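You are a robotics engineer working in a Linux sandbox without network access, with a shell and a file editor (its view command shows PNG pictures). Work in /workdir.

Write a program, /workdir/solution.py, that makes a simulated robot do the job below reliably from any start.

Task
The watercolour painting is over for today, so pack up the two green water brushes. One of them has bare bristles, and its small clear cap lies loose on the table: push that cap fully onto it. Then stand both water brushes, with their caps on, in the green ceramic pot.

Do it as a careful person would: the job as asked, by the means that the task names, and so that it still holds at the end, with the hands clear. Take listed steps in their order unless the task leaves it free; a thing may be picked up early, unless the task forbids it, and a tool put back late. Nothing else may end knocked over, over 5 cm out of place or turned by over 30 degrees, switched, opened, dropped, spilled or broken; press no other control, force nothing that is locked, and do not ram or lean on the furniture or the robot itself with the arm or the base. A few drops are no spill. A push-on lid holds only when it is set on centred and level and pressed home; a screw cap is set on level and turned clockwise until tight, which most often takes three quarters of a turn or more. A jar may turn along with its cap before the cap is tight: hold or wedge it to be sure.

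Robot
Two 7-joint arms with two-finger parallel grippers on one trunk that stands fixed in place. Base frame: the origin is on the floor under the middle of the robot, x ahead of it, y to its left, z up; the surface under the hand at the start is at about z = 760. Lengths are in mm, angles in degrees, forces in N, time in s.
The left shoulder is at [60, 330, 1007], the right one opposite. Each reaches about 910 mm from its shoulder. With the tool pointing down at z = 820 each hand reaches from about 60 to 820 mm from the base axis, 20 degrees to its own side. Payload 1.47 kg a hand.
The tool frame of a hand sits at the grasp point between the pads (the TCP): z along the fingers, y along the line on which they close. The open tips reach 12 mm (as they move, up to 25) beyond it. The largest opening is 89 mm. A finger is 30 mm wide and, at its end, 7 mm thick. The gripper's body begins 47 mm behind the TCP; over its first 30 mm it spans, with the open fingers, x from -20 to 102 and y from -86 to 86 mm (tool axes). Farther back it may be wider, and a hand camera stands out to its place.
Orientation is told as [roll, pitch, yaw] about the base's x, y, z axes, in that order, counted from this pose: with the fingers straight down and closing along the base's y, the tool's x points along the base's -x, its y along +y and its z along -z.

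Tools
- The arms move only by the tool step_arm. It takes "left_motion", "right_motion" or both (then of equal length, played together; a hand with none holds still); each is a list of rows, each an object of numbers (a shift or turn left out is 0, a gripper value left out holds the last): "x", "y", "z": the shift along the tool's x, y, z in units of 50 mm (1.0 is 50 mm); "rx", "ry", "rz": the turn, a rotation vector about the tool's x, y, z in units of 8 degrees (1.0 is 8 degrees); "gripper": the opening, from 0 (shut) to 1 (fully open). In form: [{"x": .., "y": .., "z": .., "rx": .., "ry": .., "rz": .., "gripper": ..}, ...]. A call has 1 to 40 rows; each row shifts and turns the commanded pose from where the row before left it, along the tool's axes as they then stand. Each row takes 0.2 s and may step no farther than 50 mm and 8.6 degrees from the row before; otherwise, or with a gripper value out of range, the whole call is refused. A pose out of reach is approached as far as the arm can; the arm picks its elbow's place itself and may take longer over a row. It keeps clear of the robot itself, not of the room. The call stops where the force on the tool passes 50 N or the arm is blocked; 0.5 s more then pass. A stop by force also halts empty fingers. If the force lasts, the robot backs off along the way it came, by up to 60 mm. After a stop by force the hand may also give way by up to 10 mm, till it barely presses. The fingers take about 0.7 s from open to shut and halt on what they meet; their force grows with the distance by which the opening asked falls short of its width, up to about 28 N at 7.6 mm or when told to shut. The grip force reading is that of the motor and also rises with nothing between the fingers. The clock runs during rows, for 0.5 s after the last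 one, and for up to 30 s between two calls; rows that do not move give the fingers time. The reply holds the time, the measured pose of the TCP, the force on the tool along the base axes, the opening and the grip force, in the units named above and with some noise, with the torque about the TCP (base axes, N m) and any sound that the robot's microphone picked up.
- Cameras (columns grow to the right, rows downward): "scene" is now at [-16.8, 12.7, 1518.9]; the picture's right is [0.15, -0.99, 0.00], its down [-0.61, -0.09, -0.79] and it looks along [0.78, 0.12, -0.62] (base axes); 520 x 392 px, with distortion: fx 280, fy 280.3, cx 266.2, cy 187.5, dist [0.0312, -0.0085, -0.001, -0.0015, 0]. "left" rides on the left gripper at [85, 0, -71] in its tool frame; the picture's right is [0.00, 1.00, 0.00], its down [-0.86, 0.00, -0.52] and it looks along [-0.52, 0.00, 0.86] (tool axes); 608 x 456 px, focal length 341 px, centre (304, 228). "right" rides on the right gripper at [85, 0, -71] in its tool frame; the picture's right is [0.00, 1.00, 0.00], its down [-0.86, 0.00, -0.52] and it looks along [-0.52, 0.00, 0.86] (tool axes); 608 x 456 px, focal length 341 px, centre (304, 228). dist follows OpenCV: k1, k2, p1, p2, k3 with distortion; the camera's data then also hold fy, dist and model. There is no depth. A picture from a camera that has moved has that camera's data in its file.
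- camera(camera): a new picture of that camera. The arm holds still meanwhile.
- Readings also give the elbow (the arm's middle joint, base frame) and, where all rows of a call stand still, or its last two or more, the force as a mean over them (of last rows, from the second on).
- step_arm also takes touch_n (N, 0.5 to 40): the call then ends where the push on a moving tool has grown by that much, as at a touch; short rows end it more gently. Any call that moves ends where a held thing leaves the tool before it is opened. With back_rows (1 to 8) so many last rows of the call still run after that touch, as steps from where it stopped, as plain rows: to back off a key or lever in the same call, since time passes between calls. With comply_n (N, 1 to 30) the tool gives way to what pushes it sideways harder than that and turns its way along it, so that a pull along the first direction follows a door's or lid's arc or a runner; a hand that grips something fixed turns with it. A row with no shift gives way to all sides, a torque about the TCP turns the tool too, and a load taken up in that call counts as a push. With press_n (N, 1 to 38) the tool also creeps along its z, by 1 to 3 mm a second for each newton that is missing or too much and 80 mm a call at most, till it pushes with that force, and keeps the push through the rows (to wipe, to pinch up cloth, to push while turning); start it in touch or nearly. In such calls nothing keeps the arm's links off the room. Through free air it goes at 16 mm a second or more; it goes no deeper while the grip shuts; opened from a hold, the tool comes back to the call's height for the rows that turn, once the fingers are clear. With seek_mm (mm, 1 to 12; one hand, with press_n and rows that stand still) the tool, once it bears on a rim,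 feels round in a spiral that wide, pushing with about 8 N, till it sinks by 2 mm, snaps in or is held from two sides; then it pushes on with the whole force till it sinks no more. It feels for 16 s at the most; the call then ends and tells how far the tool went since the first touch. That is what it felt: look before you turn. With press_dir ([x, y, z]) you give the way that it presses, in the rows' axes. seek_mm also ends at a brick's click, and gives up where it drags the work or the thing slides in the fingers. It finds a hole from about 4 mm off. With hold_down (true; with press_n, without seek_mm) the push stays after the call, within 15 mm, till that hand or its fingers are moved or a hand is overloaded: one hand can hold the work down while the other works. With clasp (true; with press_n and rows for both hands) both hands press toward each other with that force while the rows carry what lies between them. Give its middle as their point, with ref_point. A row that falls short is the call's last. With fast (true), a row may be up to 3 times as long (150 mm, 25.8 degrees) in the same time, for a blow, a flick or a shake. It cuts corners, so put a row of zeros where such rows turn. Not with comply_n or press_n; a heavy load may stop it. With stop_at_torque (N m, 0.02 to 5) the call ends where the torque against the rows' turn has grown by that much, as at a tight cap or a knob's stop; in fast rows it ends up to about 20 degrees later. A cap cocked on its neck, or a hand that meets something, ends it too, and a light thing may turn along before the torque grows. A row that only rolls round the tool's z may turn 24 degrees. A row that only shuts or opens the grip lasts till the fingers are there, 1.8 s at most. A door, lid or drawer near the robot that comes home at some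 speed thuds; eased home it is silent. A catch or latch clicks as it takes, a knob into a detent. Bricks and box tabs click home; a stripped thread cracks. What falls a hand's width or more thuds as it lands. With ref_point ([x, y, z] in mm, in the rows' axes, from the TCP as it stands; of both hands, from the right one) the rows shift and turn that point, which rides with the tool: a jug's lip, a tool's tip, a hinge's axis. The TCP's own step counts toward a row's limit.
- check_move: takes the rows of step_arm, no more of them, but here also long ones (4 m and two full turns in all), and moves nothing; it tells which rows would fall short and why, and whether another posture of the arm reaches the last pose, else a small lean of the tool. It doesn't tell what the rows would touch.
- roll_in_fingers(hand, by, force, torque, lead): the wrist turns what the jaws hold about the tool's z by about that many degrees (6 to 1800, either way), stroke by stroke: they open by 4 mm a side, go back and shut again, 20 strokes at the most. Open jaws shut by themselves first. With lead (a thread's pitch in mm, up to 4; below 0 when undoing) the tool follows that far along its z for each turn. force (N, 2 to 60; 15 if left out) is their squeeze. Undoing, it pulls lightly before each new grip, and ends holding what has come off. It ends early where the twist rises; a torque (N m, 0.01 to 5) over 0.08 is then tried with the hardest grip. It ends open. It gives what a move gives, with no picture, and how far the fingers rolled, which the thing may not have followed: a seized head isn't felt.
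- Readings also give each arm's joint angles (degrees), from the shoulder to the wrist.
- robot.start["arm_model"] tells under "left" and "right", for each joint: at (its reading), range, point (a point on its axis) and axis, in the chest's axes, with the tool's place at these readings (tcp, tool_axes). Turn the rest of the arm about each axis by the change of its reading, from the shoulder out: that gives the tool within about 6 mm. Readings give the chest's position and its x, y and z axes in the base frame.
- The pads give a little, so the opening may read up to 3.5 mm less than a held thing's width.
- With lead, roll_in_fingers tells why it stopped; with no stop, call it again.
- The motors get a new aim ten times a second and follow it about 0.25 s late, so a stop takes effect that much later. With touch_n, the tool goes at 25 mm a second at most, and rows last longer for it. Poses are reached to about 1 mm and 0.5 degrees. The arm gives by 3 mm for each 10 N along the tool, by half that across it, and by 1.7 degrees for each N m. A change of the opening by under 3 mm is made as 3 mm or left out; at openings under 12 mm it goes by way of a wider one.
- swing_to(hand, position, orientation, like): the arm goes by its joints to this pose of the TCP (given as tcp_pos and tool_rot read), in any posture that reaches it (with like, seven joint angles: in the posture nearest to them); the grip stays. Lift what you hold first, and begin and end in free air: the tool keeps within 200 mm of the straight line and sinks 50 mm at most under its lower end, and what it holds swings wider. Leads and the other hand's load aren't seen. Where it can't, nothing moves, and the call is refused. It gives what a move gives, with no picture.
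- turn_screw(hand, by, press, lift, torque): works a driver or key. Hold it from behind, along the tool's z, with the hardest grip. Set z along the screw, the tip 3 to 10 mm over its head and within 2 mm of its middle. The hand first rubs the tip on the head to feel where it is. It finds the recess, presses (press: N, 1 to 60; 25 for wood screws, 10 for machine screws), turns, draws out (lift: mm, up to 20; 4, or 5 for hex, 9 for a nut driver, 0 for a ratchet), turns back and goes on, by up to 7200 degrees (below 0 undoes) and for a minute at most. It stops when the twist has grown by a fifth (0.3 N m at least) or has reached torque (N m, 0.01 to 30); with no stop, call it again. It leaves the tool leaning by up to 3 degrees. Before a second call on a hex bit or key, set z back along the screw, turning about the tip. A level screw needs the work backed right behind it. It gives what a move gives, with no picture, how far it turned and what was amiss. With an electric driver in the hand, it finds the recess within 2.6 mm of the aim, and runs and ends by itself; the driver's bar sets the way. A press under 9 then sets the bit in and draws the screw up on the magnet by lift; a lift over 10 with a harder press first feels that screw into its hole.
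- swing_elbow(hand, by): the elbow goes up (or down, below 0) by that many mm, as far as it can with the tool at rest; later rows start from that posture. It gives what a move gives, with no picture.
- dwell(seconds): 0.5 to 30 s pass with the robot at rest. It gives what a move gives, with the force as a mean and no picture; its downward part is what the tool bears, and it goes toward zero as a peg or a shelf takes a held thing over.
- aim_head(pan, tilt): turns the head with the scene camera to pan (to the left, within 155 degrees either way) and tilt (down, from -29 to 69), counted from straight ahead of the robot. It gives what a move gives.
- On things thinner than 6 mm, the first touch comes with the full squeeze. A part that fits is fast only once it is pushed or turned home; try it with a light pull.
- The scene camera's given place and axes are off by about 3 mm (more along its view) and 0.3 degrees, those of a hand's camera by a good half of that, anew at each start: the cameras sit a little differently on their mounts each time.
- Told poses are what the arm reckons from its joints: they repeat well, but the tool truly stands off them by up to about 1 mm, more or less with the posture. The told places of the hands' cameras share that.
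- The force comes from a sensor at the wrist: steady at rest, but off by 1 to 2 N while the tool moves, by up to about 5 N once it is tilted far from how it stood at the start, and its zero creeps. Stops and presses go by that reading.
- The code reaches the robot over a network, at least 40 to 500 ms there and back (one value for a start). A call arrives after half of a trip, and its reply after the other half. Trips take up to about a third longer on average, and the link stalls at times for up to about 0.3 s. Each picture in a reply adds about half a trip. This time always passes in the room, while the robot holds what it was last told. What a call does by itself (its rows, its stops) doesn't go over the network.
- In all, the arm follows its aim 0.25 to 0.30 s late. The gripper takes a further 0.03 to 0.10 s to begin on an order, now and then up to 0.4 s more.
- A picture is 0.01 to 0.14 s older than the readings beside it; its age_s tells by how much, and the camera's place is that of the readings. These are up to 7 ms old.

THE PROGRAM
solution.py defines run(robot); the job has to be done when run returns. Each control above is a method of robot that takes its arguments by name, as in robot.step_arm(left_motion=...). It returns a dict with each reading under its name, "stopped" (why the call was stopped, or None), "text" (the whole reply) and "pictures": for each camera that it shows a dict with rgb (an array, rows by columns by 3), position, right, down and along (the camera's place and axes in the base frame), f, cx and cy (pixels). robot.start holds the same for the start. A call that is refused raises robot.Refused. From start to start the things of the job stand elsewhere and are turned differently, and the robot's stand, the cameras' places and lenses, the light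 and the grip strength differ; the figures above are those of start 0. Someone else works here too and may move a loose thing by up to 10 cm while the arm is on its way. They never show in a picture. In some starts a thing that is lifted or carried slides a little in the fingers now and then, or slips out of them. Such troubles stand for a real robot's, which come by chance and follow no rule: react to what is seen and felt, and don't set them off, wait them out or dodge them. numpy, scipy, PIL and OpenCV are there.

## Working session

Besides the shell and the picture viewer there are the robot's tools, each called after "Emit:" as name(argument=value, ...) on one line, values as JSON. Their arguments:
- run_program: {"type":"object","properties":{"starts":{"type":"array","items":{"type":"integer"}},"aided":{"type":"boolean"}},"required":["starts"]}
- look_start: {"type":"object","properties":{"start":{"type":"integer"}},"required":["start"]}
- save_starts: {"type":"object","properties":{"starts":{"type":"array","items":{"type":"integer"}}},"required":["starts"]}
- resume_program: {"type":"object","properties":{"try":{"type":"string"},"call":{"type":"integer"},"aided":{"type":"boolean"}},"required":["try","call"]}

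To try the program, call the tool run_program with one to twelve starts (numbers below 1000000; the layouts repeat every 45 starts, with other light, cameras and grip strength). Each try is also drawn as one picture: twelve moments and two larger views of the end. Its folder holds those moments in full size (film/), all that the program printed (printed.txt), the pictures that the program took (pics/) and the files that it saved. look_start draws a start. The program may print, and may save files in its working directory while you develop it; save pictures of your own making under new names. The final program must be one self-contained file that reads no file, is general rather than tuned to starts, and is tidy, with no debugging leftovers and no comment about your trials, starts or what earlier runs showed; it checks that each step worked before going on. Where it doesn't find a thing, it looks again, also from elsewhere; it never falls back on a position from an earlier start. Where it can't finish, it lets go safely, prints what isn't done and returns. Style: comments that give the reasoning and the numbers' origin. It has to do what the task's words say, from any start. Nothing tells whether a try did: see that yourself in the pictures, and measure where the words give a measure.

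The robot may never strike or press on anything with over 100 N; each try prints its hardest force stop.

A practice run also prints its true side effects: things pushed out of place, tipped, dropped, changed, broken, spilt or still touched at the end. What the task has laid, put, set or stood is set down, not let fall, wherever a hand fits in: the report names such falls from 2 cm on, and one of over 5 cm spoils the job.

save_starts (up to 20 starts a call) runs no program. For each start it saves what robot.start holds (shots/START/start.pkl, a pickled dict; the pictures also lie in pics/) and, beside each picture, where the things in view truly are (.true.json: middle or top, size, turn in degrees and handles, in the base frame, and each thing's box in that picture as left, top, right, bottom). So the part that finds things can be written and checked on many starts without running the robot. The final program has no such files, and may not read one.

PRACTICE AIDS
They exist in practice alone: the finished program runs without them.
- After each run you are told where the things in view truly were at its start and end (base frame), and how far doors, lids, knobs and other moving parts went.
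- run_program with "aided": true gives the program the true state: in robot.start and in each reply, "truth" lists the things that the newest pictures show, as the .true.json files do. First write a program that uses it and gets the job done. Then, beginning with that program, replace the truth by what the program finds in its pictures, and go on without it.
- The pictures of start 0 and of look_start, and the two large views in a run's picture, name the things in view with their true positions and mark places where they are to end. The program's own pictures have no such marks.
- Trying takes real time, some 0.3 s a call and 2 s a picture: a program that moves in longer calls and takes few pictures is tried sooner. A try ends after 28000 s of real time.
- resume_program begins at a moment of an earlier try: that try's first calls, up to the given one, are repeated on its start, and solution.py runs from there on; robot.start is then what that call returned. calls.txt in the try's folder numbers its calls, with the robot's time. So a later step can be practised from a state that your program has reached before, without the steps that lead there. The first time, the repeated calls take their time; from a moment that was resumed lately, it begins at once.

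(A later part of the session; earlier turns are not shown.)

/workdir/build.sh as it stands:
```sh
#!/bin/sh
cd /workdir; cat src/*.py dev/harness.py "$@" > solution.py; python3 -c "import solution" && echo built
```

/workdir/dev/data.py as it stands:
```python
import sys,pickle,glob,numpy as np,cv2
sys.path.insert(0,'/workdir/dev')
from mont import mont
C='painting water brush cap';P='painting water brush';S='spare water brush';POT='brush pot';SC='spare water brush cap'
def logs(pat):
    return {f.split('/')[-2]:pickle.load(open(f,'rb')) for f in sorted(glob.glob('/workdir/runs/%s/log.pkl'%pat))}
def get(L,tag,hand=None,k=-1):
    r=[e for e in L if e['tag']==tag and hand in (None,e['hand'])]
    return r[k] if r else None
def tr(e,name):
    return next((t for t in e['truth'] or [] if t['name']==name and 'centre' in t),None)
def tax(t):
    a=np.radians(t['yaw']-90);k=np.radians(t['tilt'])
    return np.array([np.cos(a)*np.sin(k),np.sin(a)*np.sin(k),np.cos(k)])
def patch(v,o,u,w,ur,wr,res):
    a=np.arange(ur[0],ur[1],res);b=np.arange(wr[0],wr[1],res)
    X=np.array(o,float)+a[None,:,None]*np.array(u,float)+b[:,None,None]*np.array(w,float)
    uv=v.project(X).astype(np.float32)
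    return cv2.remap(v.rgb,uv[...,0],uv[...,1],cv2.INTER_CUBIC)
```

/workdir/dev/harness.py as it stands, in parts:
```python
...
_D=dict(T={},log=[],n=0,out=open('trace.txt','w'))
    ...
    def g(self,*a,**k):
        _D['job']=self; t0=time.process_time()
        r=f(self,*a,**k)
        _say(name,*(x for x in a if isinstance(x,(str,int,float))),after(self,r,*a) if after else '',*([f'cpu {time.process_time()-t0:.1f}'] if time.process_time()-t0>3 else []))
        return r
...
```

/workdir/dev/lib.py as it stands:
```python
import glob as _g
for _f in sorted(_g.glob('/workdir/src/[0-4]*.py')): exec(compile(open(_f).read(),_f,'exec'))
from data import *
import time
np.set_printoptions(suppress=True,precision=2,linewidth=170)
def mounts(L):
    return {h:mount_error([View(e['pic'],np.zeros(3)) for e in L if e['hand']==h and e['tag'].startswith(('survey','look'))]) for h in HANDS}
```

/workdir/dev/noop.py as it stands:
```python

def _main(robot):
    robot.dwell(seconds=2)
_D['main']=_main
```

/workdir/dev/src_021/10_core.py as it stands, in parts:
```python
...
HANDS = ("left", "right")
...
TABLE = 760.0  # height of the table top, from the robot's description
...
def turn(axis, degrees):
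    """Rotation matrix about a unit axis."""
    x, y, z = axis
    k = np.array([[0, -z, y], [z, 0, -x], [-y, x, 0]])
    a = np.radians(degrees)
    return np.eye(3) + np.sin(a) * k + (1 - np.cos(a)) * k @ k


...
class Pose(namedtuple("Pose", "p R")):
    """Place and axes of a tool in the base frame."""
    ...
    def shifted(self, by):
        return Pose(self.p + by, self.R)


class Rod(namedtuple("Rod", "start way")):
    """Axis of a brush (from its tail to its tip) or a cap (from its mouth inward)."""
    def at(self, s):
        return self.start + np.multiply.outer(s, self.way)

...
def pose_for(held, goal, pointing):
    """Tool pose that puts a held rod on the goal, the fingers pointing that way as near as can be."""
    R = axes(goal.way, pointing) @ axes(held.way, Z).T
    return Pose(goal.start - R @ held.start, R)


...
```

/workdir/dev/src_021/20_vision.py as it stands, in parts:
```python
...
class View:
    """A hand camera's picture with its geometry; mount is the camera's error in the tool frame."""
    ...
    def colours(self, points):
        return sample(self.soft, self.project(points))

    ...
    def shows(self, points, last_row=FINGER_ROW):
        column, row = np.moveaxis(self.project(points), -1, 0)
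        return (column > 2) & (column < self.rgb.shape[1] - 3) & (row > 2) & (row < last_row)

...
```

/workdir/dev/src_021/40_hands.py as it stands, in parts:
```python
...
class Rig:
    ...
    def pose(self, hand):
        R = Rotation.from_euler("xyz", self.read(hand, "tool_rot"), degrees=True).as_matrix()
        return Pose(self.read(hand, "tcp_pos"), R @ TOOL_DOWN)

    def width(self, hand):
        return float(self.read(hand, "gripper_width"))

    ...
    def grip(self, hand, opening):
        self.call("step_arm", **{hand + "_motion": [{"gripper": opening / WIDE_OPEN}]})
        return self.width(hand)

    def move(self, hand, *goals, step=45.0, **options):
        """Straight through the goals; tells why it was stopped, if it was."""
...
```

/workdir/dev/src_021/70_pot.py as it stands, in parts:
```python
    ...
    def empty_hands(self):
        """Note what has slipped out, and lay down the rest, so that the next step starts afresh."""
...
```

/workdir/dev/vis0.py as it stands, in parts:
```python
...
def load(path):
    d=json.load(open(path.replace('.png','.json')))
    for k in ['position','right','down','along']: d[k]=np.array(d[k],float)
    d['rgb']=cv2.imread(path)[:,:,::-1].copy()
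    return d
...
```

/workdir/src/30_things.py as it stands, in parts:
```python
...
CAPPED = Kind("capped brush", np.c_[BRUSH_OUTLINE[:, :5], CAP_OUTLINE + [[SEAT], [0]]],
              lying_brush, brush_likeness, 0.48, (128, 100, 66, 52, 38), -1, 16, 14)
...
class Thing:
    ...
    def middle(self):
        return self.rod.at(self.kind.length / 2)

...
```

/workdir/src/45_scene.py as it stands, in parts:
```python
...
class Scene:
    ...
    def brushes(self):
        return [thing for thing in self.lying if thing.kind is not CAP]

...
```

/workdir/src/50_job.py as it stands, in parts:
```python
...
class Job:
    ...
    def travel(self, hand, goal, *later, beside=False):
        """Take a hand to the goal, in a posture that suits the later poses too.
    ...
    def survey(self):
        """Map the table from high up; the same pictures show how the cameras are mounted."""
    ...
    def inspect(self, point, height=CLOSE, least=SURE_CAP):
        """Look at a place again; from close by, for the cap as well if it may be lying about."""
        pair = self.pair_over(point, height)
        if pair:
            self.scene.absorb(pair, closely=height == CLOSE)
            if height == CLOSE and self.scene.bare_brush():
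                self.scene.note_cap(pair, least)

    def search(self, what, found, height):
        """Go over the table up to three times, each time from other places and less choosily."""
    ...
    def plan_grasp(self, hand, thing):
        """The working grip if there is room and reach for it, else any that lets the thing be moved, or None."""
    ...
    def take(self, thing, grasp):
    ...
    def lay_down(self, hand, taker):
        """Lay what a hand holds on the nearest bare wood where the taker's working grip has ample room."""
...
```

Emit:
resume_program(try="023_start209", call=284)

```text
start 209: the program ran to its end; ended at 381 s after 1 calls; force stops 0; side effects: spare brush cap was dropped, not set down; picture: runs/024_start209/film.png
truly, at the start (base frame, mm): painting water brush middle [652.0, -182.0, 768.0], turned -179.0 degrees; brush pot top [422.0, 258.0, 767.0], turned -166.0 degrees; spare water brush middle [705.0, 197.0, 768.0], turned -79.0 degrees; brush pot middle [422.0, 258.0, 810.0], turned -166.0 degrees; stamped watercolour card middle [667.0, -8.0, 760.0], its own corners [[584.0, 87.0, 760.0], [593.0, -130.0, 760.0], [722.0, -124.0, 760.0], [794.0, 96.0, 760.0]], 100% lying open; black gesso jar lid middle [669.0, 270.0, 814.0], turned 5.0 degrees; spare water brush cap middle [646.0, 185.0, 771.0], turned -79.0 degrees; black gesso jar middle [669.0, 270.0, 789.0], turned 5.0 degrees; upper clip handle middle [712.0, 235.0, 770.0], turned to -0.0 degrees (shut 0.0, open 24.0); heat tool switch middle [719.0, 375.0, 804.0], slid to 0.0 (shut 0.0, open 8.0); wide letter clip middle [715.0, 231.0, 764.0], turned -142.0 degrees; painting water brush cap middle [750.0, 180.0, 765.0], turned -112.0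 degrees; black disc magnet middle [829.0, -186.0, 770.0], turned -98.0 degrees; heat tool middle [721.0, 411.0, 782.0], turned 86.0 degrees; quarter sheet of kitchen paper middle [725.0, -345.0, 760.0], its own corners [[663.0, -298.0, 760.0], [678.0, -407.0, 760.0], [787.0, -392.0, 760.0], [772.0, -283.0, 760.0]], 100% lying open
truly, at the end (base frame, mm): painting water brush middle [403.0, 242.0, 839.0], turned -130.0 degrees; brush pot top [422.0, 258.0, 767.0], turned -166.0 degrees; spare water brush middle [651.0, 190.0, 768.0], turned 81.0 degrees; painting water brush cap middle [392.0, 229.0, 897.0], turned -7.0 degrees; brush pot middle [422.0, 258.0, 810.0], turned -166.0 degrees; white art board middle [660.0, -500.0, 761.0], turned -3.0 degrees; black ink pad lid middle [660.0, -720.0, 774.0], turned -94.0 degrees; spare water brush cap middle [592.0, 200.0, 771.0], turned 81.0 degrees; black ink pad middle [660.0, -720.0, 767.0], turned -94.0 degrees; black gesso jar lid middle [669.0, 270.0, 814.0], turned 5.0 degrees; black gesso jar middle [669.0, 270.0, 789.0], turned 5.0 degrees; heat tool switch middle [719.0, 375.0, 804.0], slid to 0.0 (shut 0.0, open 8.0); quarter sheet of kitchen paper middle [725.0, -345.0, 760.0], its own corners [[663.0, -298.0, 760.0], [678.0, -407.0, 760.0], [787.0, -392.0, 760.0], [772.0, -283.0, 760.0]], 100% lying open; upper clip handle middle [711.0, 235.0, 770.0], turned to -0.0 degrees (shut 0.0, open 24.0); wide letter clip middle [714.0, 231.0, 764.0], turned -142.0 degrees; heat tool middle [721.0, 411.0, 782.0], turned 86.0 degrees
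truly, parts that move: upper clip handle turns from 0 (shut) to 24 (open) degrees: -0 at the start, -0 to -0 on the way, -0 at the end; heat tool switch slides from 0 (shut) to 8 (open) mm: 0 at the start, 0 to 0 on the way, 0 at the end; journal cover turns from 0 (shut) to 189 (open) degrees: -0 at the start, -0 to -0 on the way, -0 at the end
```

```bash
cd /workdir && cat > dev/probe3.py <<'EOF'

def _main(robot):
    job=Job(robot); _D['job']=job
    job.surveyed=True
    for x in (480,650): job.inspect(np.array([x,150,760.]),380)
    job.inspect(np.array([650,190,760.]))
    b=job.scene.brushes()[0]
    job.take(b,job.plan_grasp('left',b))
    job.lay_down('left','left')
_D['main']=_main
EOF
./build.sh dev/probe3.py
```

```text
built
```

Emit:
resume_program(try="023_start209", call=284)

```text
start 209: the program crashed; ended at 413 s after 34 calls; force stops 0; side effects: spare brush cap was dropped, not set down; picture: runs/025_start209/film.png
truly, at the start (base frame, mm): painting water brush middle [652.0, -182.0, 768.0], turned -179.0 degrees; brush pot top [422.0, 258.0, 767.0], turned -166.0 degrees; spare water brush middle [705.0, 197.0, 768.0], turned -79.0 degrees; brush pot middle [422.0, 258.0, 810.0], turned -166.0 degrees; stamped watercolour card middle [667.0, -8.0, 760.0], its own corners [[584.0, 87.0, 760.0], [593.0, -130.0, 760.0], [722.0, -124.0, 760.0], [794.0, 96.0, 760.0]], 100% lying open; black gesso jar lid middle [669.0, 270.0, 814.0], turned 5.0 degrees; spare water brush cap middle [646.0, 185.0, 771.0], turned -79.0 degrees; black gesso jar middle [669.0, 270.0, 789.0], turned 5.0 degrees; upper clip handle middle [712.0, 235.0, 770.0], turned to -0.0 degrees (shut 0.0, open 24.0); heat tool switch middle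 [719.0, 375.0, 804.0], slid to 0.0 (shut 0.0, open 8.0); wide letter clip middle [715.0, 231.0, 764.0], turned -142.0 degrees; painting water brush cap middle [750.0, 180.0, 765.0], turned -112.0 degrees; black disc magnet middle [829.0, -186.0, 770.0], turned -98.0 degrees; heat tool middle [721.0, 411.0, 782.0], turned 86.0 degrees; quarter sheet of kitchen paper middle [725.0, -345.0, 760.0], its own corners [[663.0, -298.0, 760.0], [678.0, -407.0, 760.0], [787.0, -392.0, 760.0], [772.0, -283.0, 760.0]], 100% lying open
truly, at the end (base frame, mm): spare water brush middle [635.0, 169.0, 769.0], turned -103.0 degrees; spare water brush cap middle [577.0, 183.0, 771.0], turned -103.0 degrees; black gesso jar lid middle [669.0, 270.0, 814.0], turned 5.0 degrees; black gesso jar middle [669.0, 270.0, 789.0], turned 5.0 degrees; upper clip handle middle [711.0, 235.0, 770.0], turned to -0.0 degrees (shut 0.0, open 24.0); wide letter clip middle [714.0, 231.0, 764.0], turned -142.0 degrees; brush pot middle [422.0, 258.0, 810.0], turned -166.0 degrees; painting water brush cap middle [392.0, 229.0, 897.0], turned -7.0 degrees; stamped watercolour card middle [664.0, -9.0, 760.0], its own corners [[580.0, 86.0, 760.0], [590.0, -132.0, 760.0], [718.0, -125.0, 760.0], [790.0, 96.0, 760.0]], 100% lying open; matte medium bottle middle [844.0, 219.0, 814.0], turned -38.0 degrees; heat tool middle [721.0, 411.0, 782.0], turned 86.0 degrees; matte medium cap middle [844.0, 219.0, 863.0], turned -38.0 degrees; journal cover middle [883.0, 315.0, 786.0], turned to -0.0 degrees (shut 0.0, open 189.0); art journal middle [883.0, 317.0, 772.0], turned -97.0 degrees; white art board middle [660.0, -500.0, 761.0], turned -3.0 degrees; black ink pad lid middle [660.0, -720.0, 774.0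], turned -94.0 degrees
truly, parts that move: upper clip handle turns from 0 (shut) to 24 (open) degrees: -0 at the start, -0 to -0 on the way, -0 at the end; heat tool switch slides from 0 (shut) to 8 (open) mm: 0 at the start, 0 to 0 on the way, 0 at the end; journal cover turns from 0 (shut) to 189 (open) degrees: -0 at the start, -0 to -0 on the way, -0 at the end
Traceback (most recent call last):
  File "solution.py", line 1776, in run
    try: _D.get('main',_real_run)(robot)
         ~~~~~~~~~~~~~~~~~~~~~~~~^^^^^^^
  File "solution.py", line 1794, in _main
    job.take(b,job.plan_grasp('left',b))
    ~~~~~~~~^^^^^^^^^^^^^^^^^^^^^^^^^^^^
  File "solution.py", line 1185, in take
    rig.settle(hand, rig.pose(hand).shifted(45 * Z), within=2.5)
    ~~~~~~~~~~^^^^^^^^^^^^^^^^^^^^^^^^^^^^^^^^^^^^^^^^^^^^^^^^^^
  File "solution.py", line 791, in settle
    raise Trouble(f"the {hand} arm was stopped: {stopped}")
<run_path>.Trouble: the left arm was stopped: stopped in row 2 (left hand): the held thing left the tool; the commanded pose is now the measured one
```

```bash
cd /workdir && cat > dev/probe3.py <<'EOF'

def _main(robot):
    job=Job(robot); _D['job']=job
    job.surveyed=True
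    for x in (480,650): job.inspect(np.array([x,150,760.]),380)
    for _ in range(4):
        try:
            job.inspect(np.array([650,190,760.]))
            b=job.scene.brushes()[0]
            job.take(b,job.plan_grasp('left',b))
            job.lay_down('left','left')
            print('laid'); break
        except Trouble as t:
            print(t); job.empty_hands()
_D['main']=_main
EOF
./build.sh dev/probe3.py
```

```text
built
```

Emit:
resume_program(try="023_start209", call=284)

```text
start 209: the program ran to its end; ended at 421 s after 39 calls; force stops 0; side effects: spare brush cap was dropped, not set down; picture: runs/026_start209/film.png
truly, at the start (base frame, mm): painting water brush middle [652.0, -182.0, 768.0], turned -179.0 degrees; brush pot top [422.0, 258.0, 767.0], turned -166.0 degrees; spare water brush middle [705.0, 197.0, 768.0], turned -79.0 degrees; brush pot middle [422.0, 258.0, 810.0], turned -166.0 degrees; stamped watercolour card middle [667.0, -8.0, 760.0], its own corners [[584.0, 87.0, 760.0], [593.0, -130.0, 760.0], [722.0, -124.0, 760.0], [794.0, 96.0, 760.0]], 100% lying open; black gesso jar lid middle [669.0, 270.0, 814.0], turned 5.0 degrees; spare water brush cap middle [646.0, 185.0, 771.0], turned -79.0 degrees; black gesso jar middle [669.0, 270.0, 789.0], turned 5.0 degrees; upper clip handle middle [712.0, 235.0, 770.0], turned to -0.0 degrees (shut 0.0, open 24.0); heat tool switch middle [719.0, 375.0, 804.0], slid to 0.0 (shut 0.0, open 8.0); wide letter clip middle [715.0, 231.0, 764.0], turned -142.0 degrees; painting water brush cap middle [750.0, 180.0, 765.0], turned -112.0 degrees; black disc magnet middle [829.0, -186.0, 770.0], turned -98.0 degrees; heat tool middle [721.0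, 411.0, 782.0], turned 86.0 degrees; quarter sheet of kitchen paper middle [725.0, -345.0, 760.0], its own corners [[663.0, -298.0, 760.0], [678.0, -407.0, 760.0], [787.0, -392.0, 760.0], [772.0, -283.0, 760.0]], 100% lying open
truly, at the end (base frame, mm): spare water brush middle [613.0, 183.0, 768.0], turned 91.0 degrees; spare water brush cap middle [553.0, 182.0, 771.0], turned 91.0 degrees; black gesso jar lid middle [669.0, 270.0, 814.0], turned 5.0 degrees; black gesso jar middle [669.0, 270.0, 789.0], turned 5.0 degrees; brush pot middle [422.0, 258.0, 810.0], turned -166.0 degrees; upper clip handle middle [711.0, 235.0, 770.0], turned to -0.0 degrees (shut 0.0, open 24.0); wide letter clip middle [714.0, 231.0, 764.0], turned -142.0 degrees; painting water brush cap middle [392.0, 229.0, 897.0], turned -7.0 degrees; stamped watercolour card middle [664.0, -9.0, 760.0], its own corners [[580.0, 86.0, 760.0], [590.0, -132.0, 760.0], [718.0, -125.0, 760.0], [790.0, 96.0, 760.0]], 100% lying open; heat tool middle [721.0, 411.0, 782.0], turned 86.0 degrees; matte medium bottle middle [844.0, 219.0, 814.0], turned -38.0 degrees; white art board middle [660.0, -500.0, 761.0], turned -3.0 degrees; black ink pad lid middle [660.0, -720.0, 774.0], turned -94.0 degrees; black ink pad middle [660.0, -720.0, 767.0], turned -94.0 degrees; journal cover middle [883.0, 315.0, 786.0], turned to -0.0 degrees (shut 0.0, open 189.0); art journal middle [883.0, 317.0, 772.0], turned -97.0 degrees
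truly, parts that move: upper clip handle turns from 0 (shut) to 24 (open) degrees: -0 at the start, -0 to -0 on the way, -0 at the end; heat tool switch slides from 0 (shut) to 8 (open) mm: 0 at the start, 0 to 0 on the way, 0 at the end; journal cover turns from 0 (shut) to 189 (open) degrees: -0 at the start, -0 to -0 on the way, -0 at the end
laid
```

```bash
cd /workdir && grep -B3 -A1 "STOP" runs/023_start212/trace.txt | tail -6 | cut -c1-200; cat > dev/probe4.py <<'EOF'

def _main(robot):
    job=Job(robot); _D['job']=job; rig=job.rig
    job.survey()
    b=[t for t in job.scene.brushes() if t.middle()[1]>50][0]
    job.inspect(b.middle())
    b=[t for t in job.scene.brushes() if t.middle()[1]>50][0]
    s,h={(0,0):(99,150),(0,1):(128,150),(-1,-1):(128,70)}[(round((b.middle()[0]-703)/50),round((b.middle()[1]-197)/50))]
    object.__setattr__(CAPPED,'holds',(s,))
    job.take(b,job.plan_grasp('left',b))
    job.lay_down=None
    p=rig.pose('left'); g=Pose(np.array([520,p.p[1]-130,p.p[2]]),p.R)
    rig.move('left',g); rig.move('left',g.shifted((h-45)*Z)); print(s,h,rig.pose('left').p,rig.width('left'))
    rig.grip('left',40); print(rig.state.get('heard')); robot.dwell(seconds=2)
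_D['main']=_main
EOF
./build.sh dev/probe4.py
cd dev; cat > t30.py <<'EOF'
from lib import *
import os
rows=[]
for f in sorted(glob.glob('/workdir/runs/0[12]*/log.pkl')):
    run=f.split('/')[-2]
    try: L=pickle.load(open(f,'rb'))
    except Exception: continue
    if not L or 'stack' not in L[0]: continue
    for hand in HANDS:
        S=[e for e in L if e['hand']==hand and 'survey' in ''.join(e['stack']) or e['hand']==hand and e['n']<26][:6]
        if len(S)<4: continue
        med=np.median(np.vstack([e['pic']['rgb'][:270:4,::4].reshape(-1,3) for e in S]),0)
        cols=[]
        for e in L:
            if e['hand']!=hand or e['tag']!='pair_over': continue
            v=View(e['pic'],e['mounts'][hand])
            for k,r in e['lying']:
                r=Rod(*r)
                if k!='cap' and v.shows(r.at([20,80])).all():
                    c=np.median(v.colours(r.at(np.arange(30,80,3.))[None])[0],0)
                    if c[1]>c[0]: cols.append(c)
            if len(cols)>2: break
        if cols:
            c=np.median(cols,0); rows.append((med[0]/med[1],med[2]/med[1],med[1],c[0]/c[1],c[2]/c[1],c[1],run+hand[0]))
A=np.array([r[:6] for r in rows]); print(len(A))
for i,n in enumerate('woodR woodB woodG barR barB barG'.split()): print(n,np.percentile(A[:,i],[0,10,50,90,100]))
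print('rel',np.percentile(A[:,3]/A[:,0],[0,10,50,90,100]),np.percentile(A[:,4]/A[:,1],[0,10,50,90,100]),np.percentile(A[:,5]/A[:,2],[0,10,50,90,100]))
for r in sorted(rows,key=lambda r:-r[3])[:5]+sorted(rows,key=lambda r:r[3])[:3]: print(np.round(r[:6],2),r[6])
EOF
python3 t30.py
```

```text
--
[194 338] check_hold left capped brush c[54.5  0.5 19.6] w[-1.   -0.01 -0.05] 13.2 [0.69, 0.59]
[194 338] plan_standing left foot [ 16.  13. -93.] way [ 0.1  -0.18  0.98] z[-0.2  -0.96 -0.21] cpu 3.0
[194 338] way left [603. 133. 833.] [603. 133. 903.] [549. 174. 975.] [ 494.  215. 1046.] [ 494.  215. 1011.] cpu 0.2
[195 343] STOP stopped in row 4 (left hand): the held thing left the tool; the commanded pose is now the measured one
[195 343] TROUBLE the left arm was stopped: stopped in row 4 (left hand): the held thing left the tool; the commanded pose is now the measured one
built
65
woodR [1.05 1.13 1.16 1.22 1.41]
woodB [0.82 0.88 0.92 0.95 0.97]
woodG [118.  134.8 149.  168.6 187. ]
barR [0.52 0.59 0.65 0.71 0.81]
barB [0.8  0.87 0.91 0.94 1.  ]
barG [113.58 123.56 144.86 169.04 181.7 ]
rel [0.46 0.53 0.55 0.6  0.64] [0.82 0.96 0.99 1.02 1.09] [0.83 0.88 0.97 1.1  1.28]
[  1.41   0.82 150.     0.81   0.8  139.15] 023_start211r
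[  1.19   0.89 133.     0.76   0.91 140.09] 017_start28r
[  1.24   0.88 164.     0.75   0.89 169.23] 021_start208r
[  1.14   0.92 152.     0.73   1.   132.96] 017_start10l
[  1.14   0.93 149.     0.72   0.95 155.96] 014_start6l
[  1.12   0.97 157.     0.52   0.8  148.62] 018_start100l
[  1.14   0.94 154.     0.57   0.9  148.91] 018_start104r
[  1.16   0.91 160.     0.58   0.91 147.86] 018_start106l
```

Emit:
run_program(starts=[209,210,212], aided=true)

```text
start 209: the program ran to its end; ended at 81 s after 63 calls; force stops 0; side effects: none; picture: runs/027_start209/film.png
truly, at the start (base frame, mm): painting water brush middle [652.0, -182.0, 768.0], turned -179.0 degrees; brush pot top [422.0, 258.0, 767.0], turned -166.0 degrees; spare water brush middle [705.0, 197.0, 768.0], turned -79.0 degrees; brush pot middle [422.0, 258.0, 810.0], turned -166.0 degrees; stamped watercolour card middle [667.0, -8.0, 760.0], its own corners [[584.0, 87.0, 760.0], [593.0, -130.0, 760.0], [722.0, -124.0, 760.0], [794.0, 96.0, 760.0]], 100% lying open; black gesso jar lid middle [669.0, 270.0, 814.0], turned 5.0 degrees; spare water brush cap middle [646.0, 185.0, 771.0], turned -79.0 degrees; black gesso jar middle [669.0, 270.0, 789.0], turned 5.0 degrees; upper clip handle middle [712.0, 235.0, 770.0], turned to -0.0 degrees (shut 0.0, open 24.0); heat tool switch middle [719.0, 375.0, 804.0], slid to 0.0 (shut 0.0, open 8.0); wide letter clip middle [715.0, 231.0, 764.0], turned -142.0 degrees; painting water brush cap middle [750.0, 180.0, 765.0], turned -112.0 degrees; black disc magnet middle [829.0, -186.0, 770.0], turned -98.0 degrees; heat tool middle [721.0, 411.0, 782.0], turned 86.0 degrees; quarter sheet of kitchen paper middle [725.0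, -345.0, 760.0], its own corners [[663.0, -298.0, 760.0], [678.0, -407.0, 760.0], [787.0, -392.0, 760.0], [772.0, -283.0, 760.0]], 100% lying open
truly, at the end (base frame, mm): painting water brush middle [652.0, -182.0, 768.0], turned -179.0 degrees; spare water brush middle [546.0, 69.0, 768.0], turned -84.0 degrees; spare water brush cap middle [486.0, 63.0, 770.0], turned -84.0 degrees; stamped watercolour card middle [668.0, -8.0, 760.0], its own corners [[586.0, 89.0, 760.0], [592.0, -129.0, 760.0], [721.0, -125.0, 760.0], [796.0, 95.0, 760.0]], 100% lying open; brush pot middle [422.0, 258.0, 810.0], turned -166.0 degrees; black gesso jar lid middle [669.0, 270.0, 814.0], turned 5.0 degrees; black gesso jar middle [669.0, 270.0, 789.0], turned 5.0 degrees; upper clip handle middle [712.0, 235.0, 770.0], turned to -0.0 degrees (shut 0.0, open 24.0); painting water brush cap middle [750.0, 180.0, 765.0], turned -112.0 degrees; wide letter clip middle [715.0, 231.0, 764.0], turned -142.0 degrees; black disc magnet middle [829.0, -186.0, 770.0], turned -98.0 degrees; black disc magnet middle [828.0, -207.0, 770.0], turned -84.0 degrees; black disc magnet middle [830.0, -224.0, 770.0], turned -87.0 degrees; black disc magnet middle [847.0, -187.0, 770.0], turned -70.0 degrees; black disc magnet middle [846.0, -204.0, 770.0], turned -102.0 degrees; black disc magnet middle [848.0, -222.0, 770.0], turned -85.0 degrees
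truly, parts that move: upper clip handle turns from 0 (shut) to 24 (open) degrees: -0 at the start, -0 to -0 on the way, -0 at the end; heat tool switch slides from 0 (shut) to 8 (open) mm: 0 at the start, 0 to 0 on the way, 0 at the end; journal cover turns from 0 (shut) to 189 (open) degrees: -0 at the start, -0 to -0 on the way, -0 at the end
99 150 [520.9  54.  941.3] 12.7
thud, thud

start 210: the program ran to its end; ended at 76 s after 58 calls; force stops 0; side effects: none; picture: runs/027_start210/film.png
truly, at the start (base frame, mm): painting water brush middle [652.0, -132.0, 768.0], turned -179.0 degrees; spare water brush middle [705.0, 247.0, 768.0], turned -79.0 degrees; black gesso jar lid middle [669.0, 320.0, 814.0], turned 5.0 degrees; black gesso jar middle [669.0, 320.0, 789.0], turned 5.0 degrees; spare water brush cap middle [646.0, 235.0, 771.0], turned -79.0 degrees; brush pot middle [516.0, -5.0, 810.0], turned -153.0 degrees; heat tool switch middle [719.0, 425.0, 804.0], slid to 0.0 (shut 0.0, open 8.0); upper clip handle middle [712.0, 285.0, 770.0], turned to -0.0 degrees (shut 0.0, open 24.0); wide letter clip middle [715.0, 281.0, 764.0], turned -142.0 degrees; heat tool middle [722.0, 461.0, 782.0], turned 86.0 degrees; painting water brush cap middle [750.0, 230.0, 765.0], turned -112.0 degrees; matte medium cap middle [844.0, 268.0, 863.0], turned -38.0 degrees; matte medium bottle middle [844.0, 268.0, 814.0], turned -38.0 degrees; stamped watercolour card middle [667.0, 41.0, 760.0], its own corners [[584.0, 137.0, 760.0], [593.0, -81.0, 760.0], [722.0, -75.0, 760.0], [794.0, 146.0, 760.0]], 100% lying open; heat tool cord middle [695.0, 590.0, 767.0]; flat gesso brush middle [659.0, 584.0, 765.0], turned -2.0 degrees
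truly, at the end (base frame, mm): painting water brush middle [652.0, -132.0, 768.0], turned -179.0 degrees; spare water brush middle [576.0, 120.0, 768.0], turned -80.0 degrees; spare water brush cap middle [517.0, 110.0, 768.0], turned -80.0 degrees; brush pot middle [516.0, -5.0, 810.0], turned -153.0 degrees; stamped watercolour card middle [668.0, 41.0, 760.0], its own corners [[585.0, 137.0, 760.0], [593.0, -80.0, 760.0], [722.0, -75.0, 760.0], [794.0, 146.0, 760.0]], 100% lying open; black gesso jar lid middle [669.0, 320.0, 814.0], turned 5.0 degrees; black gesso jar middle [669.0, 320.0, 789.0], turned 5.0 degrees; rinse water jar middle [850.0, -285.0, 807.0], turned -90.0 degrees; upper clip handle middle [712.0, 285.0, 770.0], turned to -0.0 degrees (shut 0.0, open 24.0); painting water brush cap middle [750.0, 230.0, 765.0], turned -112.0 degrees; wide letter clip middle [715.0, 281.0, 764.0], turned -142.0 degrees; quarter sheet of kitchen paper middle [725.0, -295.0, 760.0], its own corners [[663.0, -248.0, 760.0], [678.0, -357.0, 760.0], [787.0, -342.0, 760.0], [772.0, -233.0, 760.0]], 100% lying open; black disc magnet middle [830.0, -175.0, 770.0], turned -87.0 degrees; black disc magnet middle [828.0, -157.0, 770.0], turned -84.0 degrees; black disc magnet middle [848.0, -172.0, 770.0], turned -85.0 degrees; black disc magnet middle [846.0, -154.0, 770.0], turned -102.0 degrees
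truly, parts that move: heat tool switch slides from 0 (shut) to 8 (open) mm: 0 at the start, 0 to 0 on the way, 0 at the end; upper clip handle turns from 0 (shut) to 24 (open) degrees: -0 at the start, -0 to -0 on the way, -0 at the end; journal cover turns from 0 (shut) to 189 (open) degrees: -0 at the start, -0 to -0 on the way, -0 at the end
128 150 [520.4 103.7 939.9] 12.7
thud, thud, thud

start 212: the program ran to its end; ended at 81 s after 59 calls; force stops 0; side effects: none; picture: runs/027_start212/film.png
truly, at the start (base frame, mm): painting water brush middle [602.0, -232.0, 768.0], turned -179.0 degrees; spare water brush middle [655.0, 147.0, 768.0], turned -79.0 degrees; brush pot middle [462.0, 210.0, 810.0], turned 165.0 degrees; black gesso jar lid middle [619.0, 220.0, 814.0], turned 5.0 degrees; black gesso jar middle [619.0, 220.0, 789.0], turned 5.0 degrees; heat tool switch middle [669.0, 325.0, 804.0], slid to 0.0 (shut 0.0, open 8.0); spare water brush cap middle [596.0, 135.0, 771.0], turned -79.0 degrees; heat tool middle [672.0, 361.0, 782.0], turned 86.0 degrees; upper clip handle middle [662.0, 185.0, 770.0], turned to -0.0 degrees (shut 0.0, open 24.0); wide letter clip middle [665.0, 181.0, 764.0], turned -142.0 degrees; flat gesso brush middle [609.0, 484.0, 765.0], turned -2.0 degrees; stamped watercolour card middle [617.0, -59.0, 760.0], its own corners [[534.0, 37.0, 760.0], [543.0, -181.0, 760.0], [672.0, -175.0, 760.0], [744.0, 46.0, 760.0]], 100% lying open; heat tool cord middle [645.0, 490.0, 767.0]; painting water brush cap middle [700.0, 130.0, 765.0], turned -112.0 degrees; matte medium cap middle [794.0, 168.0, 863.0], turned -38.0 degrees; matte medium bottle middle [794.0, 168.0, 814.0], turned -38.0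 degrees
truly, at the end (base frame, mm): painting water brush middle [602.0, -232.0, 768.0], turned -179.0 degrees; brush pot top [462.0, 210.0, 767.0], turned 165.0 degrees; spare water brush middle [566.0, 24.0, 768.0], turned -79.0 degrees; spare water brush cap middle [507.0, 13.0, 771.0], turned -79.0 degrees; stamped watercolour card middle [617.0, -58.0, 760.0], its own corners [[534.0, 38.0, 760.0], [542.0, -180.0, 760.0], [671.0, -174.0, 760.0], [744.0, 47.0, 760.0]], 100% lying open; brush pot middle [462.0, 210.0, 810.0], turned 165.0 degrees; painting water brush cap middle [700.0, 130.0, 765.0], turned -112.0 degrees; black gesso jar lid middle [619.0, 220.0, 814.0], turned 5.0 degrees; upper clip handle middle [662.0, 185.0, 770.0], turned to -0.0 degrees (shut 0.0, open 24.0); wide letter clip middle [665.0, 181.0, 764.0], turned -142.0 degrees; black gesso jar middle [619.0, 220.0, 789.0], turned 5.0 degrees; rinse water jar middle [800.0, -385.0, 807.0], turned -90.0 degrees; watercolour palette middle [822.0, -56.0, 768.0], turned -88.0 degrees; black disc magnet middle [780.0, -275.0, 770.0], turned -87.0 degrees; black disc magnet middle [778.0, -257.0, 770.0], turned -84.0 degrees; black disc magnet middle [779.0, -237.0, 770.0], turned -98.0 degrees
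truly, parts that move: heat tool switch slides from 0 (shut) to 8 (open) mm: 0 at the start, 0 to 0 on the way, 0 at the end; upper clip handle turns from 0 (shut) to 24 (open) degrees: -0 at the start, -0 to -0 on the way, -0 at the end; journal cover turns from 0 (shut) to 189 (open) degrees: -0 at the start, -0 to -0 on the way, -0 at the end
128 70 [520.1   3.4 858.4] 13.2
thud
```

```bash
cd /workdir && ./build.sh dev/noop.py
```

```text
built
```

Emit:
resume_program(try="023_start209", call=279)

```text
start 209: the program ran to its end; ended at 373 s after 1 calls; force stops 0; side effects: spare brush is still touched; spare brush cap is still touched; picture: runs/028_start209/film.png
truly, at the start (base frame, mm): painting water brush middle [652.0, -182.0, 768.0], turned -179.0 degrees; brush pot top [422.0, 258.0, 767.0], turned -166.0 degrees; spare water brush middle [705.0, 197.0, 768.0], turned -79.0 degrees; brush pot middle [422.0, 258.0, 810.0], turned -166.0 degrees; stamped watercolour card middle [667.0, -8.0, 760.0], its own corners [[584.0, 87.0, 760.0], [593.0, -130.0, 760.0], [722.0, -124.0, 760.0], [794.0, 96.0, 760.0]], 100% lying open; black gesso jar lid middle [669.0, 270.0, 814.0], turned 5.0 degrees; spare water brush cap middle [646.0, 185.0, 771.0], turned -79.0 degrees; black gesso jar middle [669.0, 270.0, 789.0], turned 5.0 degrees; upper clip handle middle [712.0, 235.0, 770.0], turned to -0.0 degrees (shut 0.0, open 24.0); heat tool switch middle [719.0, 375.0, 804.0], slid to 0.0 (shut 0.0, open 8.0); wide letter clip middle [715.0, 231.0, 764.0], turned -142.0 degrees; painting water brush cap middle [750.0, 180.0, 765.0], turned -112.0 degrees; black disc magnet middle [829.0, -186.0, 770.0], turned -98.0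 degrees; heat tool middle [721.0, 411.0, 782.0], turned 86.0 degrees; quarter sheet of kitchen paper middle [725.0, -345.0, 760.0], its own corners [[663.0, -298.0, 760.0], [678.0, -407.0, 760.0], [787.0, -392.0, 760.0], [772.0, -283.0, 760.0]], 100% lying open
truly, at the end (base frame, mm): spare water brush middle [705.0, 197.0, 813.0], turned -78.0 degrees; spare water brush cap middle [646.0, 185.0, 817.0], turned -78.0 degrees; black gesso jar lid middle [669.0, 270.0, 814.0], turned 5.0 degrees; upper clip handle middle [712.0, 235.0, 770.0], turned to -0.0 degrees (shut 0.0, open 24.0); black gesso jar middle [669.0, 270.0, 789.0], turned 5.0 degrees; wide letter clip middle [715.0, 231.0, 764.0], turned -142.0 degrees; stamped watercolour card middle [664.0, -9.0, 760.0], its own corners [[580.0, 86.0, 760.0], [590.0, -132.0, 760.0], [718.0, -125.0, 760.0], [790.0, 96.0, 760.0]], 100% lying open; heat tool middle [721.0, 411.0, 782.0], turned 86.0 degrees; brush pot middle [422.0, 258.0, 810.0], turned -166.0 degrees; journal cover middle [883.0, 315.0, 786.0], turned to -0.0 degrees (shut 0.0, open 189.0); art journal middle [883.0, 317.0, 772.0], turned -97.0 degrees; painting water brush cap middle [392.0, 229.0, 897.0], turned -7.0 degrees; watercolour palette middle [872.0, -5.0, 768.0], turned -88.0 degrees; white art board middle [660.0, -500.0, 761.0], turned -3.0 degrees; black ink pad lid middle [660.0, -720.0, 774.0], turned -94.0 degrees; black ink pad middle [660.0, -720.0, 767.0], turned -94.0 degrees
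truly, parts that move: upper clip handle turns from 0 (shut) to 24 (open) degrees: -0 at the start, -0 to -0 on the way, -0 at the end; heat tool switch slides from 0 (shut) to 8 (open) mm: 0 at the start, 0 to 0 on the way, 0 at the end; journal cover turns from 0 (shut) to 189 (open) degrees: -0 at the start, -0 to -0 on the way, -0 at the end
```

```bash
cd /workdir && sed -i 's/s,h={.*/s,h={(0,0):(99,260),(0,1):(128,260),(-1,-1):(128,175)}[(round((b.middle()[0]-703)\/50),round((b.middle()[1]-197)\/50))]/' dev/probe4.py && ./build.sh dev/probe4.py
```

```text
built
```

Emit:
run_program(starts=[209,210,212], aided=true)

```text
start 209: the program ran to its end; ended at 76 s after 60 calls; force stops 0; side effects: none; picture: runs/029_start209/film.png
truly, at the start (base frame, mm): painting water brush middle [652.0, -182.0, 768.0], turned -179.0 degrees; brush pot top [422.0, 258.0, 767.0], turned -166.0 degrees; spare water brush middle [705.0, 197.0, 768.0], turned -79.0 degrees; brush pot middle [422.0, 258.0, 810.0], turned -166.0 degrees; stamped watercolour card middle [667.0, -8.0, 760.0], its own corners [[584.0, 87.0, 760.0], [593.0, -130.0, 760.0], [722.0, -124.0, 760.0], [794.0, 96.0, 760.0]], 100% lying open; black gesso jar lid middle [669.0, 270.0, 814.0], turned 5.0 degrees; spare water brush cap middle [646.0, 185.0, 771.0], turned -79.0 degrees; black gesso jar middle [669.0, 270.0, 789.0], turned 5.0 degrees; upper clip handle middle [712.0, 235.0, 770.0], turned to -0.0 degrees (shut 0.0, open 24.0); heat tool switch middle [719.0, 375.0, 804.0], slid to 0.0 (shut 0.0, open 8.0); wide letter clip middle [715.0, 231.0, 764.0], turned -142.0 degrees; painting water brush cap middle [750.0, 180.0, 765.0], turned -112.0 degrees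; black disc magnet middle [829.0, -186.0, 770.0], turned -98.0 degrees; heat tool middle [721.0, 411.0, 782.0], turned 86.0 degrees; quarter sheet of kitchen paper middle [725.0, -345.0, 760.0], its own corners [[663.0, -298.0, 760.0], [678.0, -407.0, 760.0], [787.0, -392.0, 760.0], [772.0, -283.0, 760.0]], 100% lying open
truly, at the end (base frame, mm): painting water brush middle [652.0, -182.0, 768.0], turned -179.0 degrees; spare water brush middle [560.0, 17.0, 769.0], turned 107.0 degrees; spare water brush cap middle [504.0, -5.0, 772.0], turned 107.0 degrees; stamped watercolour card middle [669.0, -8.0, 760.0], its own corners [[587.0, 89.0, 760.0], [592.0, -129.0, 760.0], [721.0, -125.0, 760.0], [797.0, 95.0, 760.0]], 100% lying open; black disc magnet middle [829.0, -186.0, 770.0], turned -98.0 degrees; black disc magnet middle [828.0, -207.0, 770.0], turned -84.0 degrees; brush pot middle [422.0, 258.0, 810.0], turned -166.0 degrees; black disc magnet middle [830.0, -224.0, 770.0], turned -87.0 degrees; black disc magnet middle [847.0, -187.0, 770.0], turned -70.0 degrees; black disc magnet middle [846.0, -204.0, 770.0], turned -102.0 degrees; black disc magnet middle [848.0, -222.0, 770.0], turned -85.0 degrees; rinse water jar middle [850.0, -335.0, 807.0], turned -90.0 degrees; black gesso jar lid middle [669.0, 270.0, 814.0], turned 5.0 degrees; pink steel magnet plate middle [858.0, -209.0, 763.0], turned -89.0 degrees; quarter sheet of kitchen paper middle [725.0, -345.0, 760.0], its own corners [[663.0, -298.0, 760.0], [678.0, -407.0, 760.0], [787.0, -392.0, 760.0], [772.0, -283.0, 760.0]], 100% lying open; black gesso jar middle [669.0, 270.0, 789.0], turned 5.0 degrees
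truly, parts that move: upper clip handle turns from 0 (shut) to 24 (open) degrees: -0 at the start, -0 to -0 on the way, -0 at the end; heat tool switch slides from 0 (shut) to 8 (open) mm: 0 at the start, 0 to 0 on the way, 0 at the end; journal cover turns from 0 (shut) to 189 (open) degrees: -0 at the start, -0 to -0 on the way, -0 at the end
99 260 [ 519.5   56.6 1050.1] 13.3
thud, thud

start 210: the program ran to its end; ended at 76 s after 59 calls; force stops 0; side effects: spare brush was dropped, not set down; picture: runs/029_start210/film.png
truly, at the start (base frame, mm): painting water brush middle [652.0, -132.0, 768.0], turned -179.0 degrees; spare water brush middle [705.0, 247.0, 768.0], turned -79.0 degrees; black gesso jar lid middle [669.0, 320.0, 814.0], turned 5.0 degrees; black gesso jar middle [669.0, 320.0, 789.0], turned 5.0 degrees; spare water brush cap middle [646.0, 235.0, 771.0], turned -79.0 degrees; brush pot middle [516.0, -5.0, 810.0], turned -153.0 degrees; heat tool switch middle [719.0, 425.0, 804.0], slid to 0.0 (shut 0.0, open 8.0); upper clip handle middle [712.0, 285.0, 770.0], turned to -0.0 degrees (shut 0.0, open 24.0); wide letter clip middle [715.0, 281.0, 764.0], turned -142.0 degrees; heat tool middle [722.0, 461.0, 782.0], turned 86.0 degrees; painting water brush cap middle [750.0, 230.0, 765.0], turned -112.0 degrees; matte medium cap middle [844.0, 268.0, 863.0], turned -38.0 degrees; matte medium bottle middle [844.0, 268.0, 814.0], turned -38.0 degrees; stamped watercolour card middle [667.0, 41.0, 760.0], its own corners [[584.0, 137.0, 760.0], [593.0, -81.0, 760.0], [722.0, -75.0, 760.0], [794.0, 146.0, 760.0]], 100% lying open; heat tool cord middle [695.0, 590.0, 767.0]; flat gesso brush middle [659.0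, 584.0, 765.0], turned -2.0 degrees
truly, at the end (base frame, mm): painting water brush middle [652.0, -132.0, 768.0], turned -179.0 degrees; spare water brush middle [538.0, 119.0, 768.0], turned -84.0 degrees; brush pot middle [516.0, -5.0, 810.0], turned -153.0 degrees; spare water brush cap middle [479.0, 113.0, 771.0], turned -84.0 degrees; rinse water jar middle [850.0, -285.0, 807.0], turned -90.0 degrees; quarter sheet of kitchen paper middle [725.0, -295.0, 760.0], its own corners [[663.0, -248.0, 760.0], [678.0, -357.0, 760.0], [787.0, -342.0, 760.0], [772.0, -233.0, 760.0]], 100% lying open; stamped watercolour card middle [667.0, 42.0, 760.0], its own corners [[584.0, 137.0, 760.0], [593.0, -81.0, 760.0], [722.0, -74.0, 760.0], [794.0, 147.0, 760.0]], 100% lying open; black disc magnet middle [830.0, -175.0, 770.0], turned -87.0 degrees; black gesso jar lid middle [669.0, 320.0, 814.0], turned 5.0 degrees; black disc magnet middle [828.0, -157.0, 770.0], turned -84.0 degrees; black disc magnet middle [848.0, -172.0, 770.0], turned -85.0 degrees; black disc magnet middle [846.0, -154.0, 770.0], turned -102.0 degrees; black disc magnet middle [829.0, -137.0, 770.0], turned -98.0 degrees; sprig rubber stamp middle [830.0, -420.0, 771.0], turned -86.0 degrees; black disc magnet middle [847.0, -137.0, 770.0], turned -70.0 degrees; pink steel magnet plate middle [858.0, -159.0, 763.0], turned -89.0 degrees
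truly, parts that move: heat tool switch slides from 0 (shut) to 8 (open) mm: 0 at the start, 0 to 0 on the way, 0 at the end; upper clip handle turns from 0 (shut) to 24 (open) degrees: -0 at the start, -0 to -0 on the way, -0 at the end; journal cover turns from 0 (shut) to 189 (open) degrees: -0 at the start, -0 to -0 on the way, -0 at the end
128 260 [ 519.6  103.2 1048.4] 13.3
thud, thud, thud

start 212: the program ran to its end; ended at 80 s after 59 calls; force stops 0; side effects: none; picture: runs/029_start212/film.png
truly, at the start (base frame, mm): painting water brush middle [602.0, -232.0, 768.0], turned -179.0 degrees; spare water brush middle [655.0, 147.0, 768.0], turned -79.0 degrees; brush pot middle [462.0, 210.0, 810.0], turned 165.0 degrees; black gesso jar lid middle [619.0, 220.0, 814.0], turned 5.0 degrees; black gesso jar middle [619.0, 220.0, 789.0], turned 5.0 degrees; heat tool switch middle [669.0, 325.0, 804.0], slid to 0.0 (shut 0.0, open 8.0); spare water brush cap middle [596.0, 135.0, 771.0], turned -79.0 degrees; heat tool middle [672.0, 361.0, 782.0], turned 86.0 degrees; upper clip handle middle [662.0, 185.0, 770.0], turned to -0.0 degrees (shut 0.0, open 24.0); wide letter clip middle [665.0, 181.0, 764.0], turned -142.0 degrees; flat gesso brush middle [609.0, 484.0, 765.0], turned -2.0 degrees; stamped watercolour card middle [617.0, -59.0, 760.0], its own corners [[534.0, 37.0, 760.0], [543.0, -181.0, 760.0], [672.0, -175.0, 760.0], [744.0, 46.0, 760.0]], 100% lying open; heat tool cord middle [645.0, 490.0, 767.0]; painting water brush cap middle [700.0, 130.0, 765.0], turned -112.0 degrees; matte medium cap middle [794.0, 168.0, 863.0], turned -38.0 degrees; matte medium bottle middle [794.0, 168.0, 814.0], turned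 -38.0 degrees
truly, at the end (base frame, mm): painting water brush middle [602.0, -232.0, 768.0], turned -179.0 degrees; brush pot top [462.0, 210.0, 767.0], turned 165.0 degrees; spare water brush middle [572.0, 33.0, 769.0], turned -78.0 degrees; spare water brush cap middle [514.0, 20.0, 767.0], turned -78.0 degrees; stamped watercolour card middle [618.0, -59.0, 760.0], its own corners [[534.0, 37.0, 760.0], [543.0, -180.0, 760.0], [672.0, -175.0, 760.0], [744.0, 46.0, 760.0]], 100% lying open; brush pot middle [462.0, 210.0, 810.0], turned 165.0 degrees; black gesso jar lid middle [619.0, 220.0, 814.0], turned 5.0 degrees; painting water brush cap middle [700.0, 130.0, 765.0], turned -112.0 degrees; black gesso jar middle [619.0, 220.0, 789.0], turned 5.0 degrees; upper clip handle middle [662.0, 185.0, 770.0], turned to -0.0 degrees (shut 0.0, open 24.0); wide letter clip middle [665.0, 181.0, 764.0], turned -142.0 degrees; rinse water jar middle [800.0, -385.0, 807.0], turned -90.0 degrees; black disc magnet middle [780.0, -275.0, 770.0], turned -87.0 degrees; black disc magnet middle [778.0, -257.0, 770.0], turned -84.0 degrees; black disc magnet middle [779.0, -237.0, 770.0], turned -98.0 degrees; black disc magnet middle [798.0, -272.0, 770.0], turned -85.0 degrees
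truly, parts that move: heat tool switch slides from 0 (shut) to 8 (open) mm: 0 at the start, 0 to 0 on the way, 0 at the end; upper clip handle turns from 0 (shut) to 24 (open) degrees: -0 at the start, -0 to -0 on the way, -0 at the end; journal cover turns from 0 (shut) to 189 (open) degrees: -0 at the start, -0 to -0 on the way, -0 at the end
128 175 [519.9   4.7 964.7] 13.2
thud, thud
```

```bash
cd /workdir && cat > dev/probe4.py <<'EOF'

def _main(robot):
    job=Job(robot); _D['job']=job; rig=job.rig; sc=job.scene
    job.survey()
    cap=lambda: next((t for t in sc.brushes() if t.kind is CAPPED),None)
    b=cap()
    h={(0,0):110,(-1,0):140,(-1,-1):170}[(round((b.middle()[0]-703)/50),round((b.middle()[1]-197)/50))]
    out=[]
    for phi in (5,15,30,45,10,22,35):
        try:
            job.search('brush',cap,380) if not cap() else None
            job.inspect(cap().middle()); b=cap()
            job.take(b,job.plan_grasp('left',b))
            way=turn(Y,phi)@-X
            rod=Rod(np.array([500,20,TABLE+10+h])-135*way,way)
            g=pose_for(job.held['left'].rod,rod,-Z)
            job.travel('left',g); job.held['left']=None
            rig.grip('left',50); out.append((phi,rig.state.get('heard')))
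            job.last_seen['brush']=np.array([540,20,TABLE])
        except Trouble as t:
            out.append('T'); job.empty_hands()
    print(h,out)
_D['main']=_main
EOF
./build.sh dev/probe4.py
```

```text
built
```

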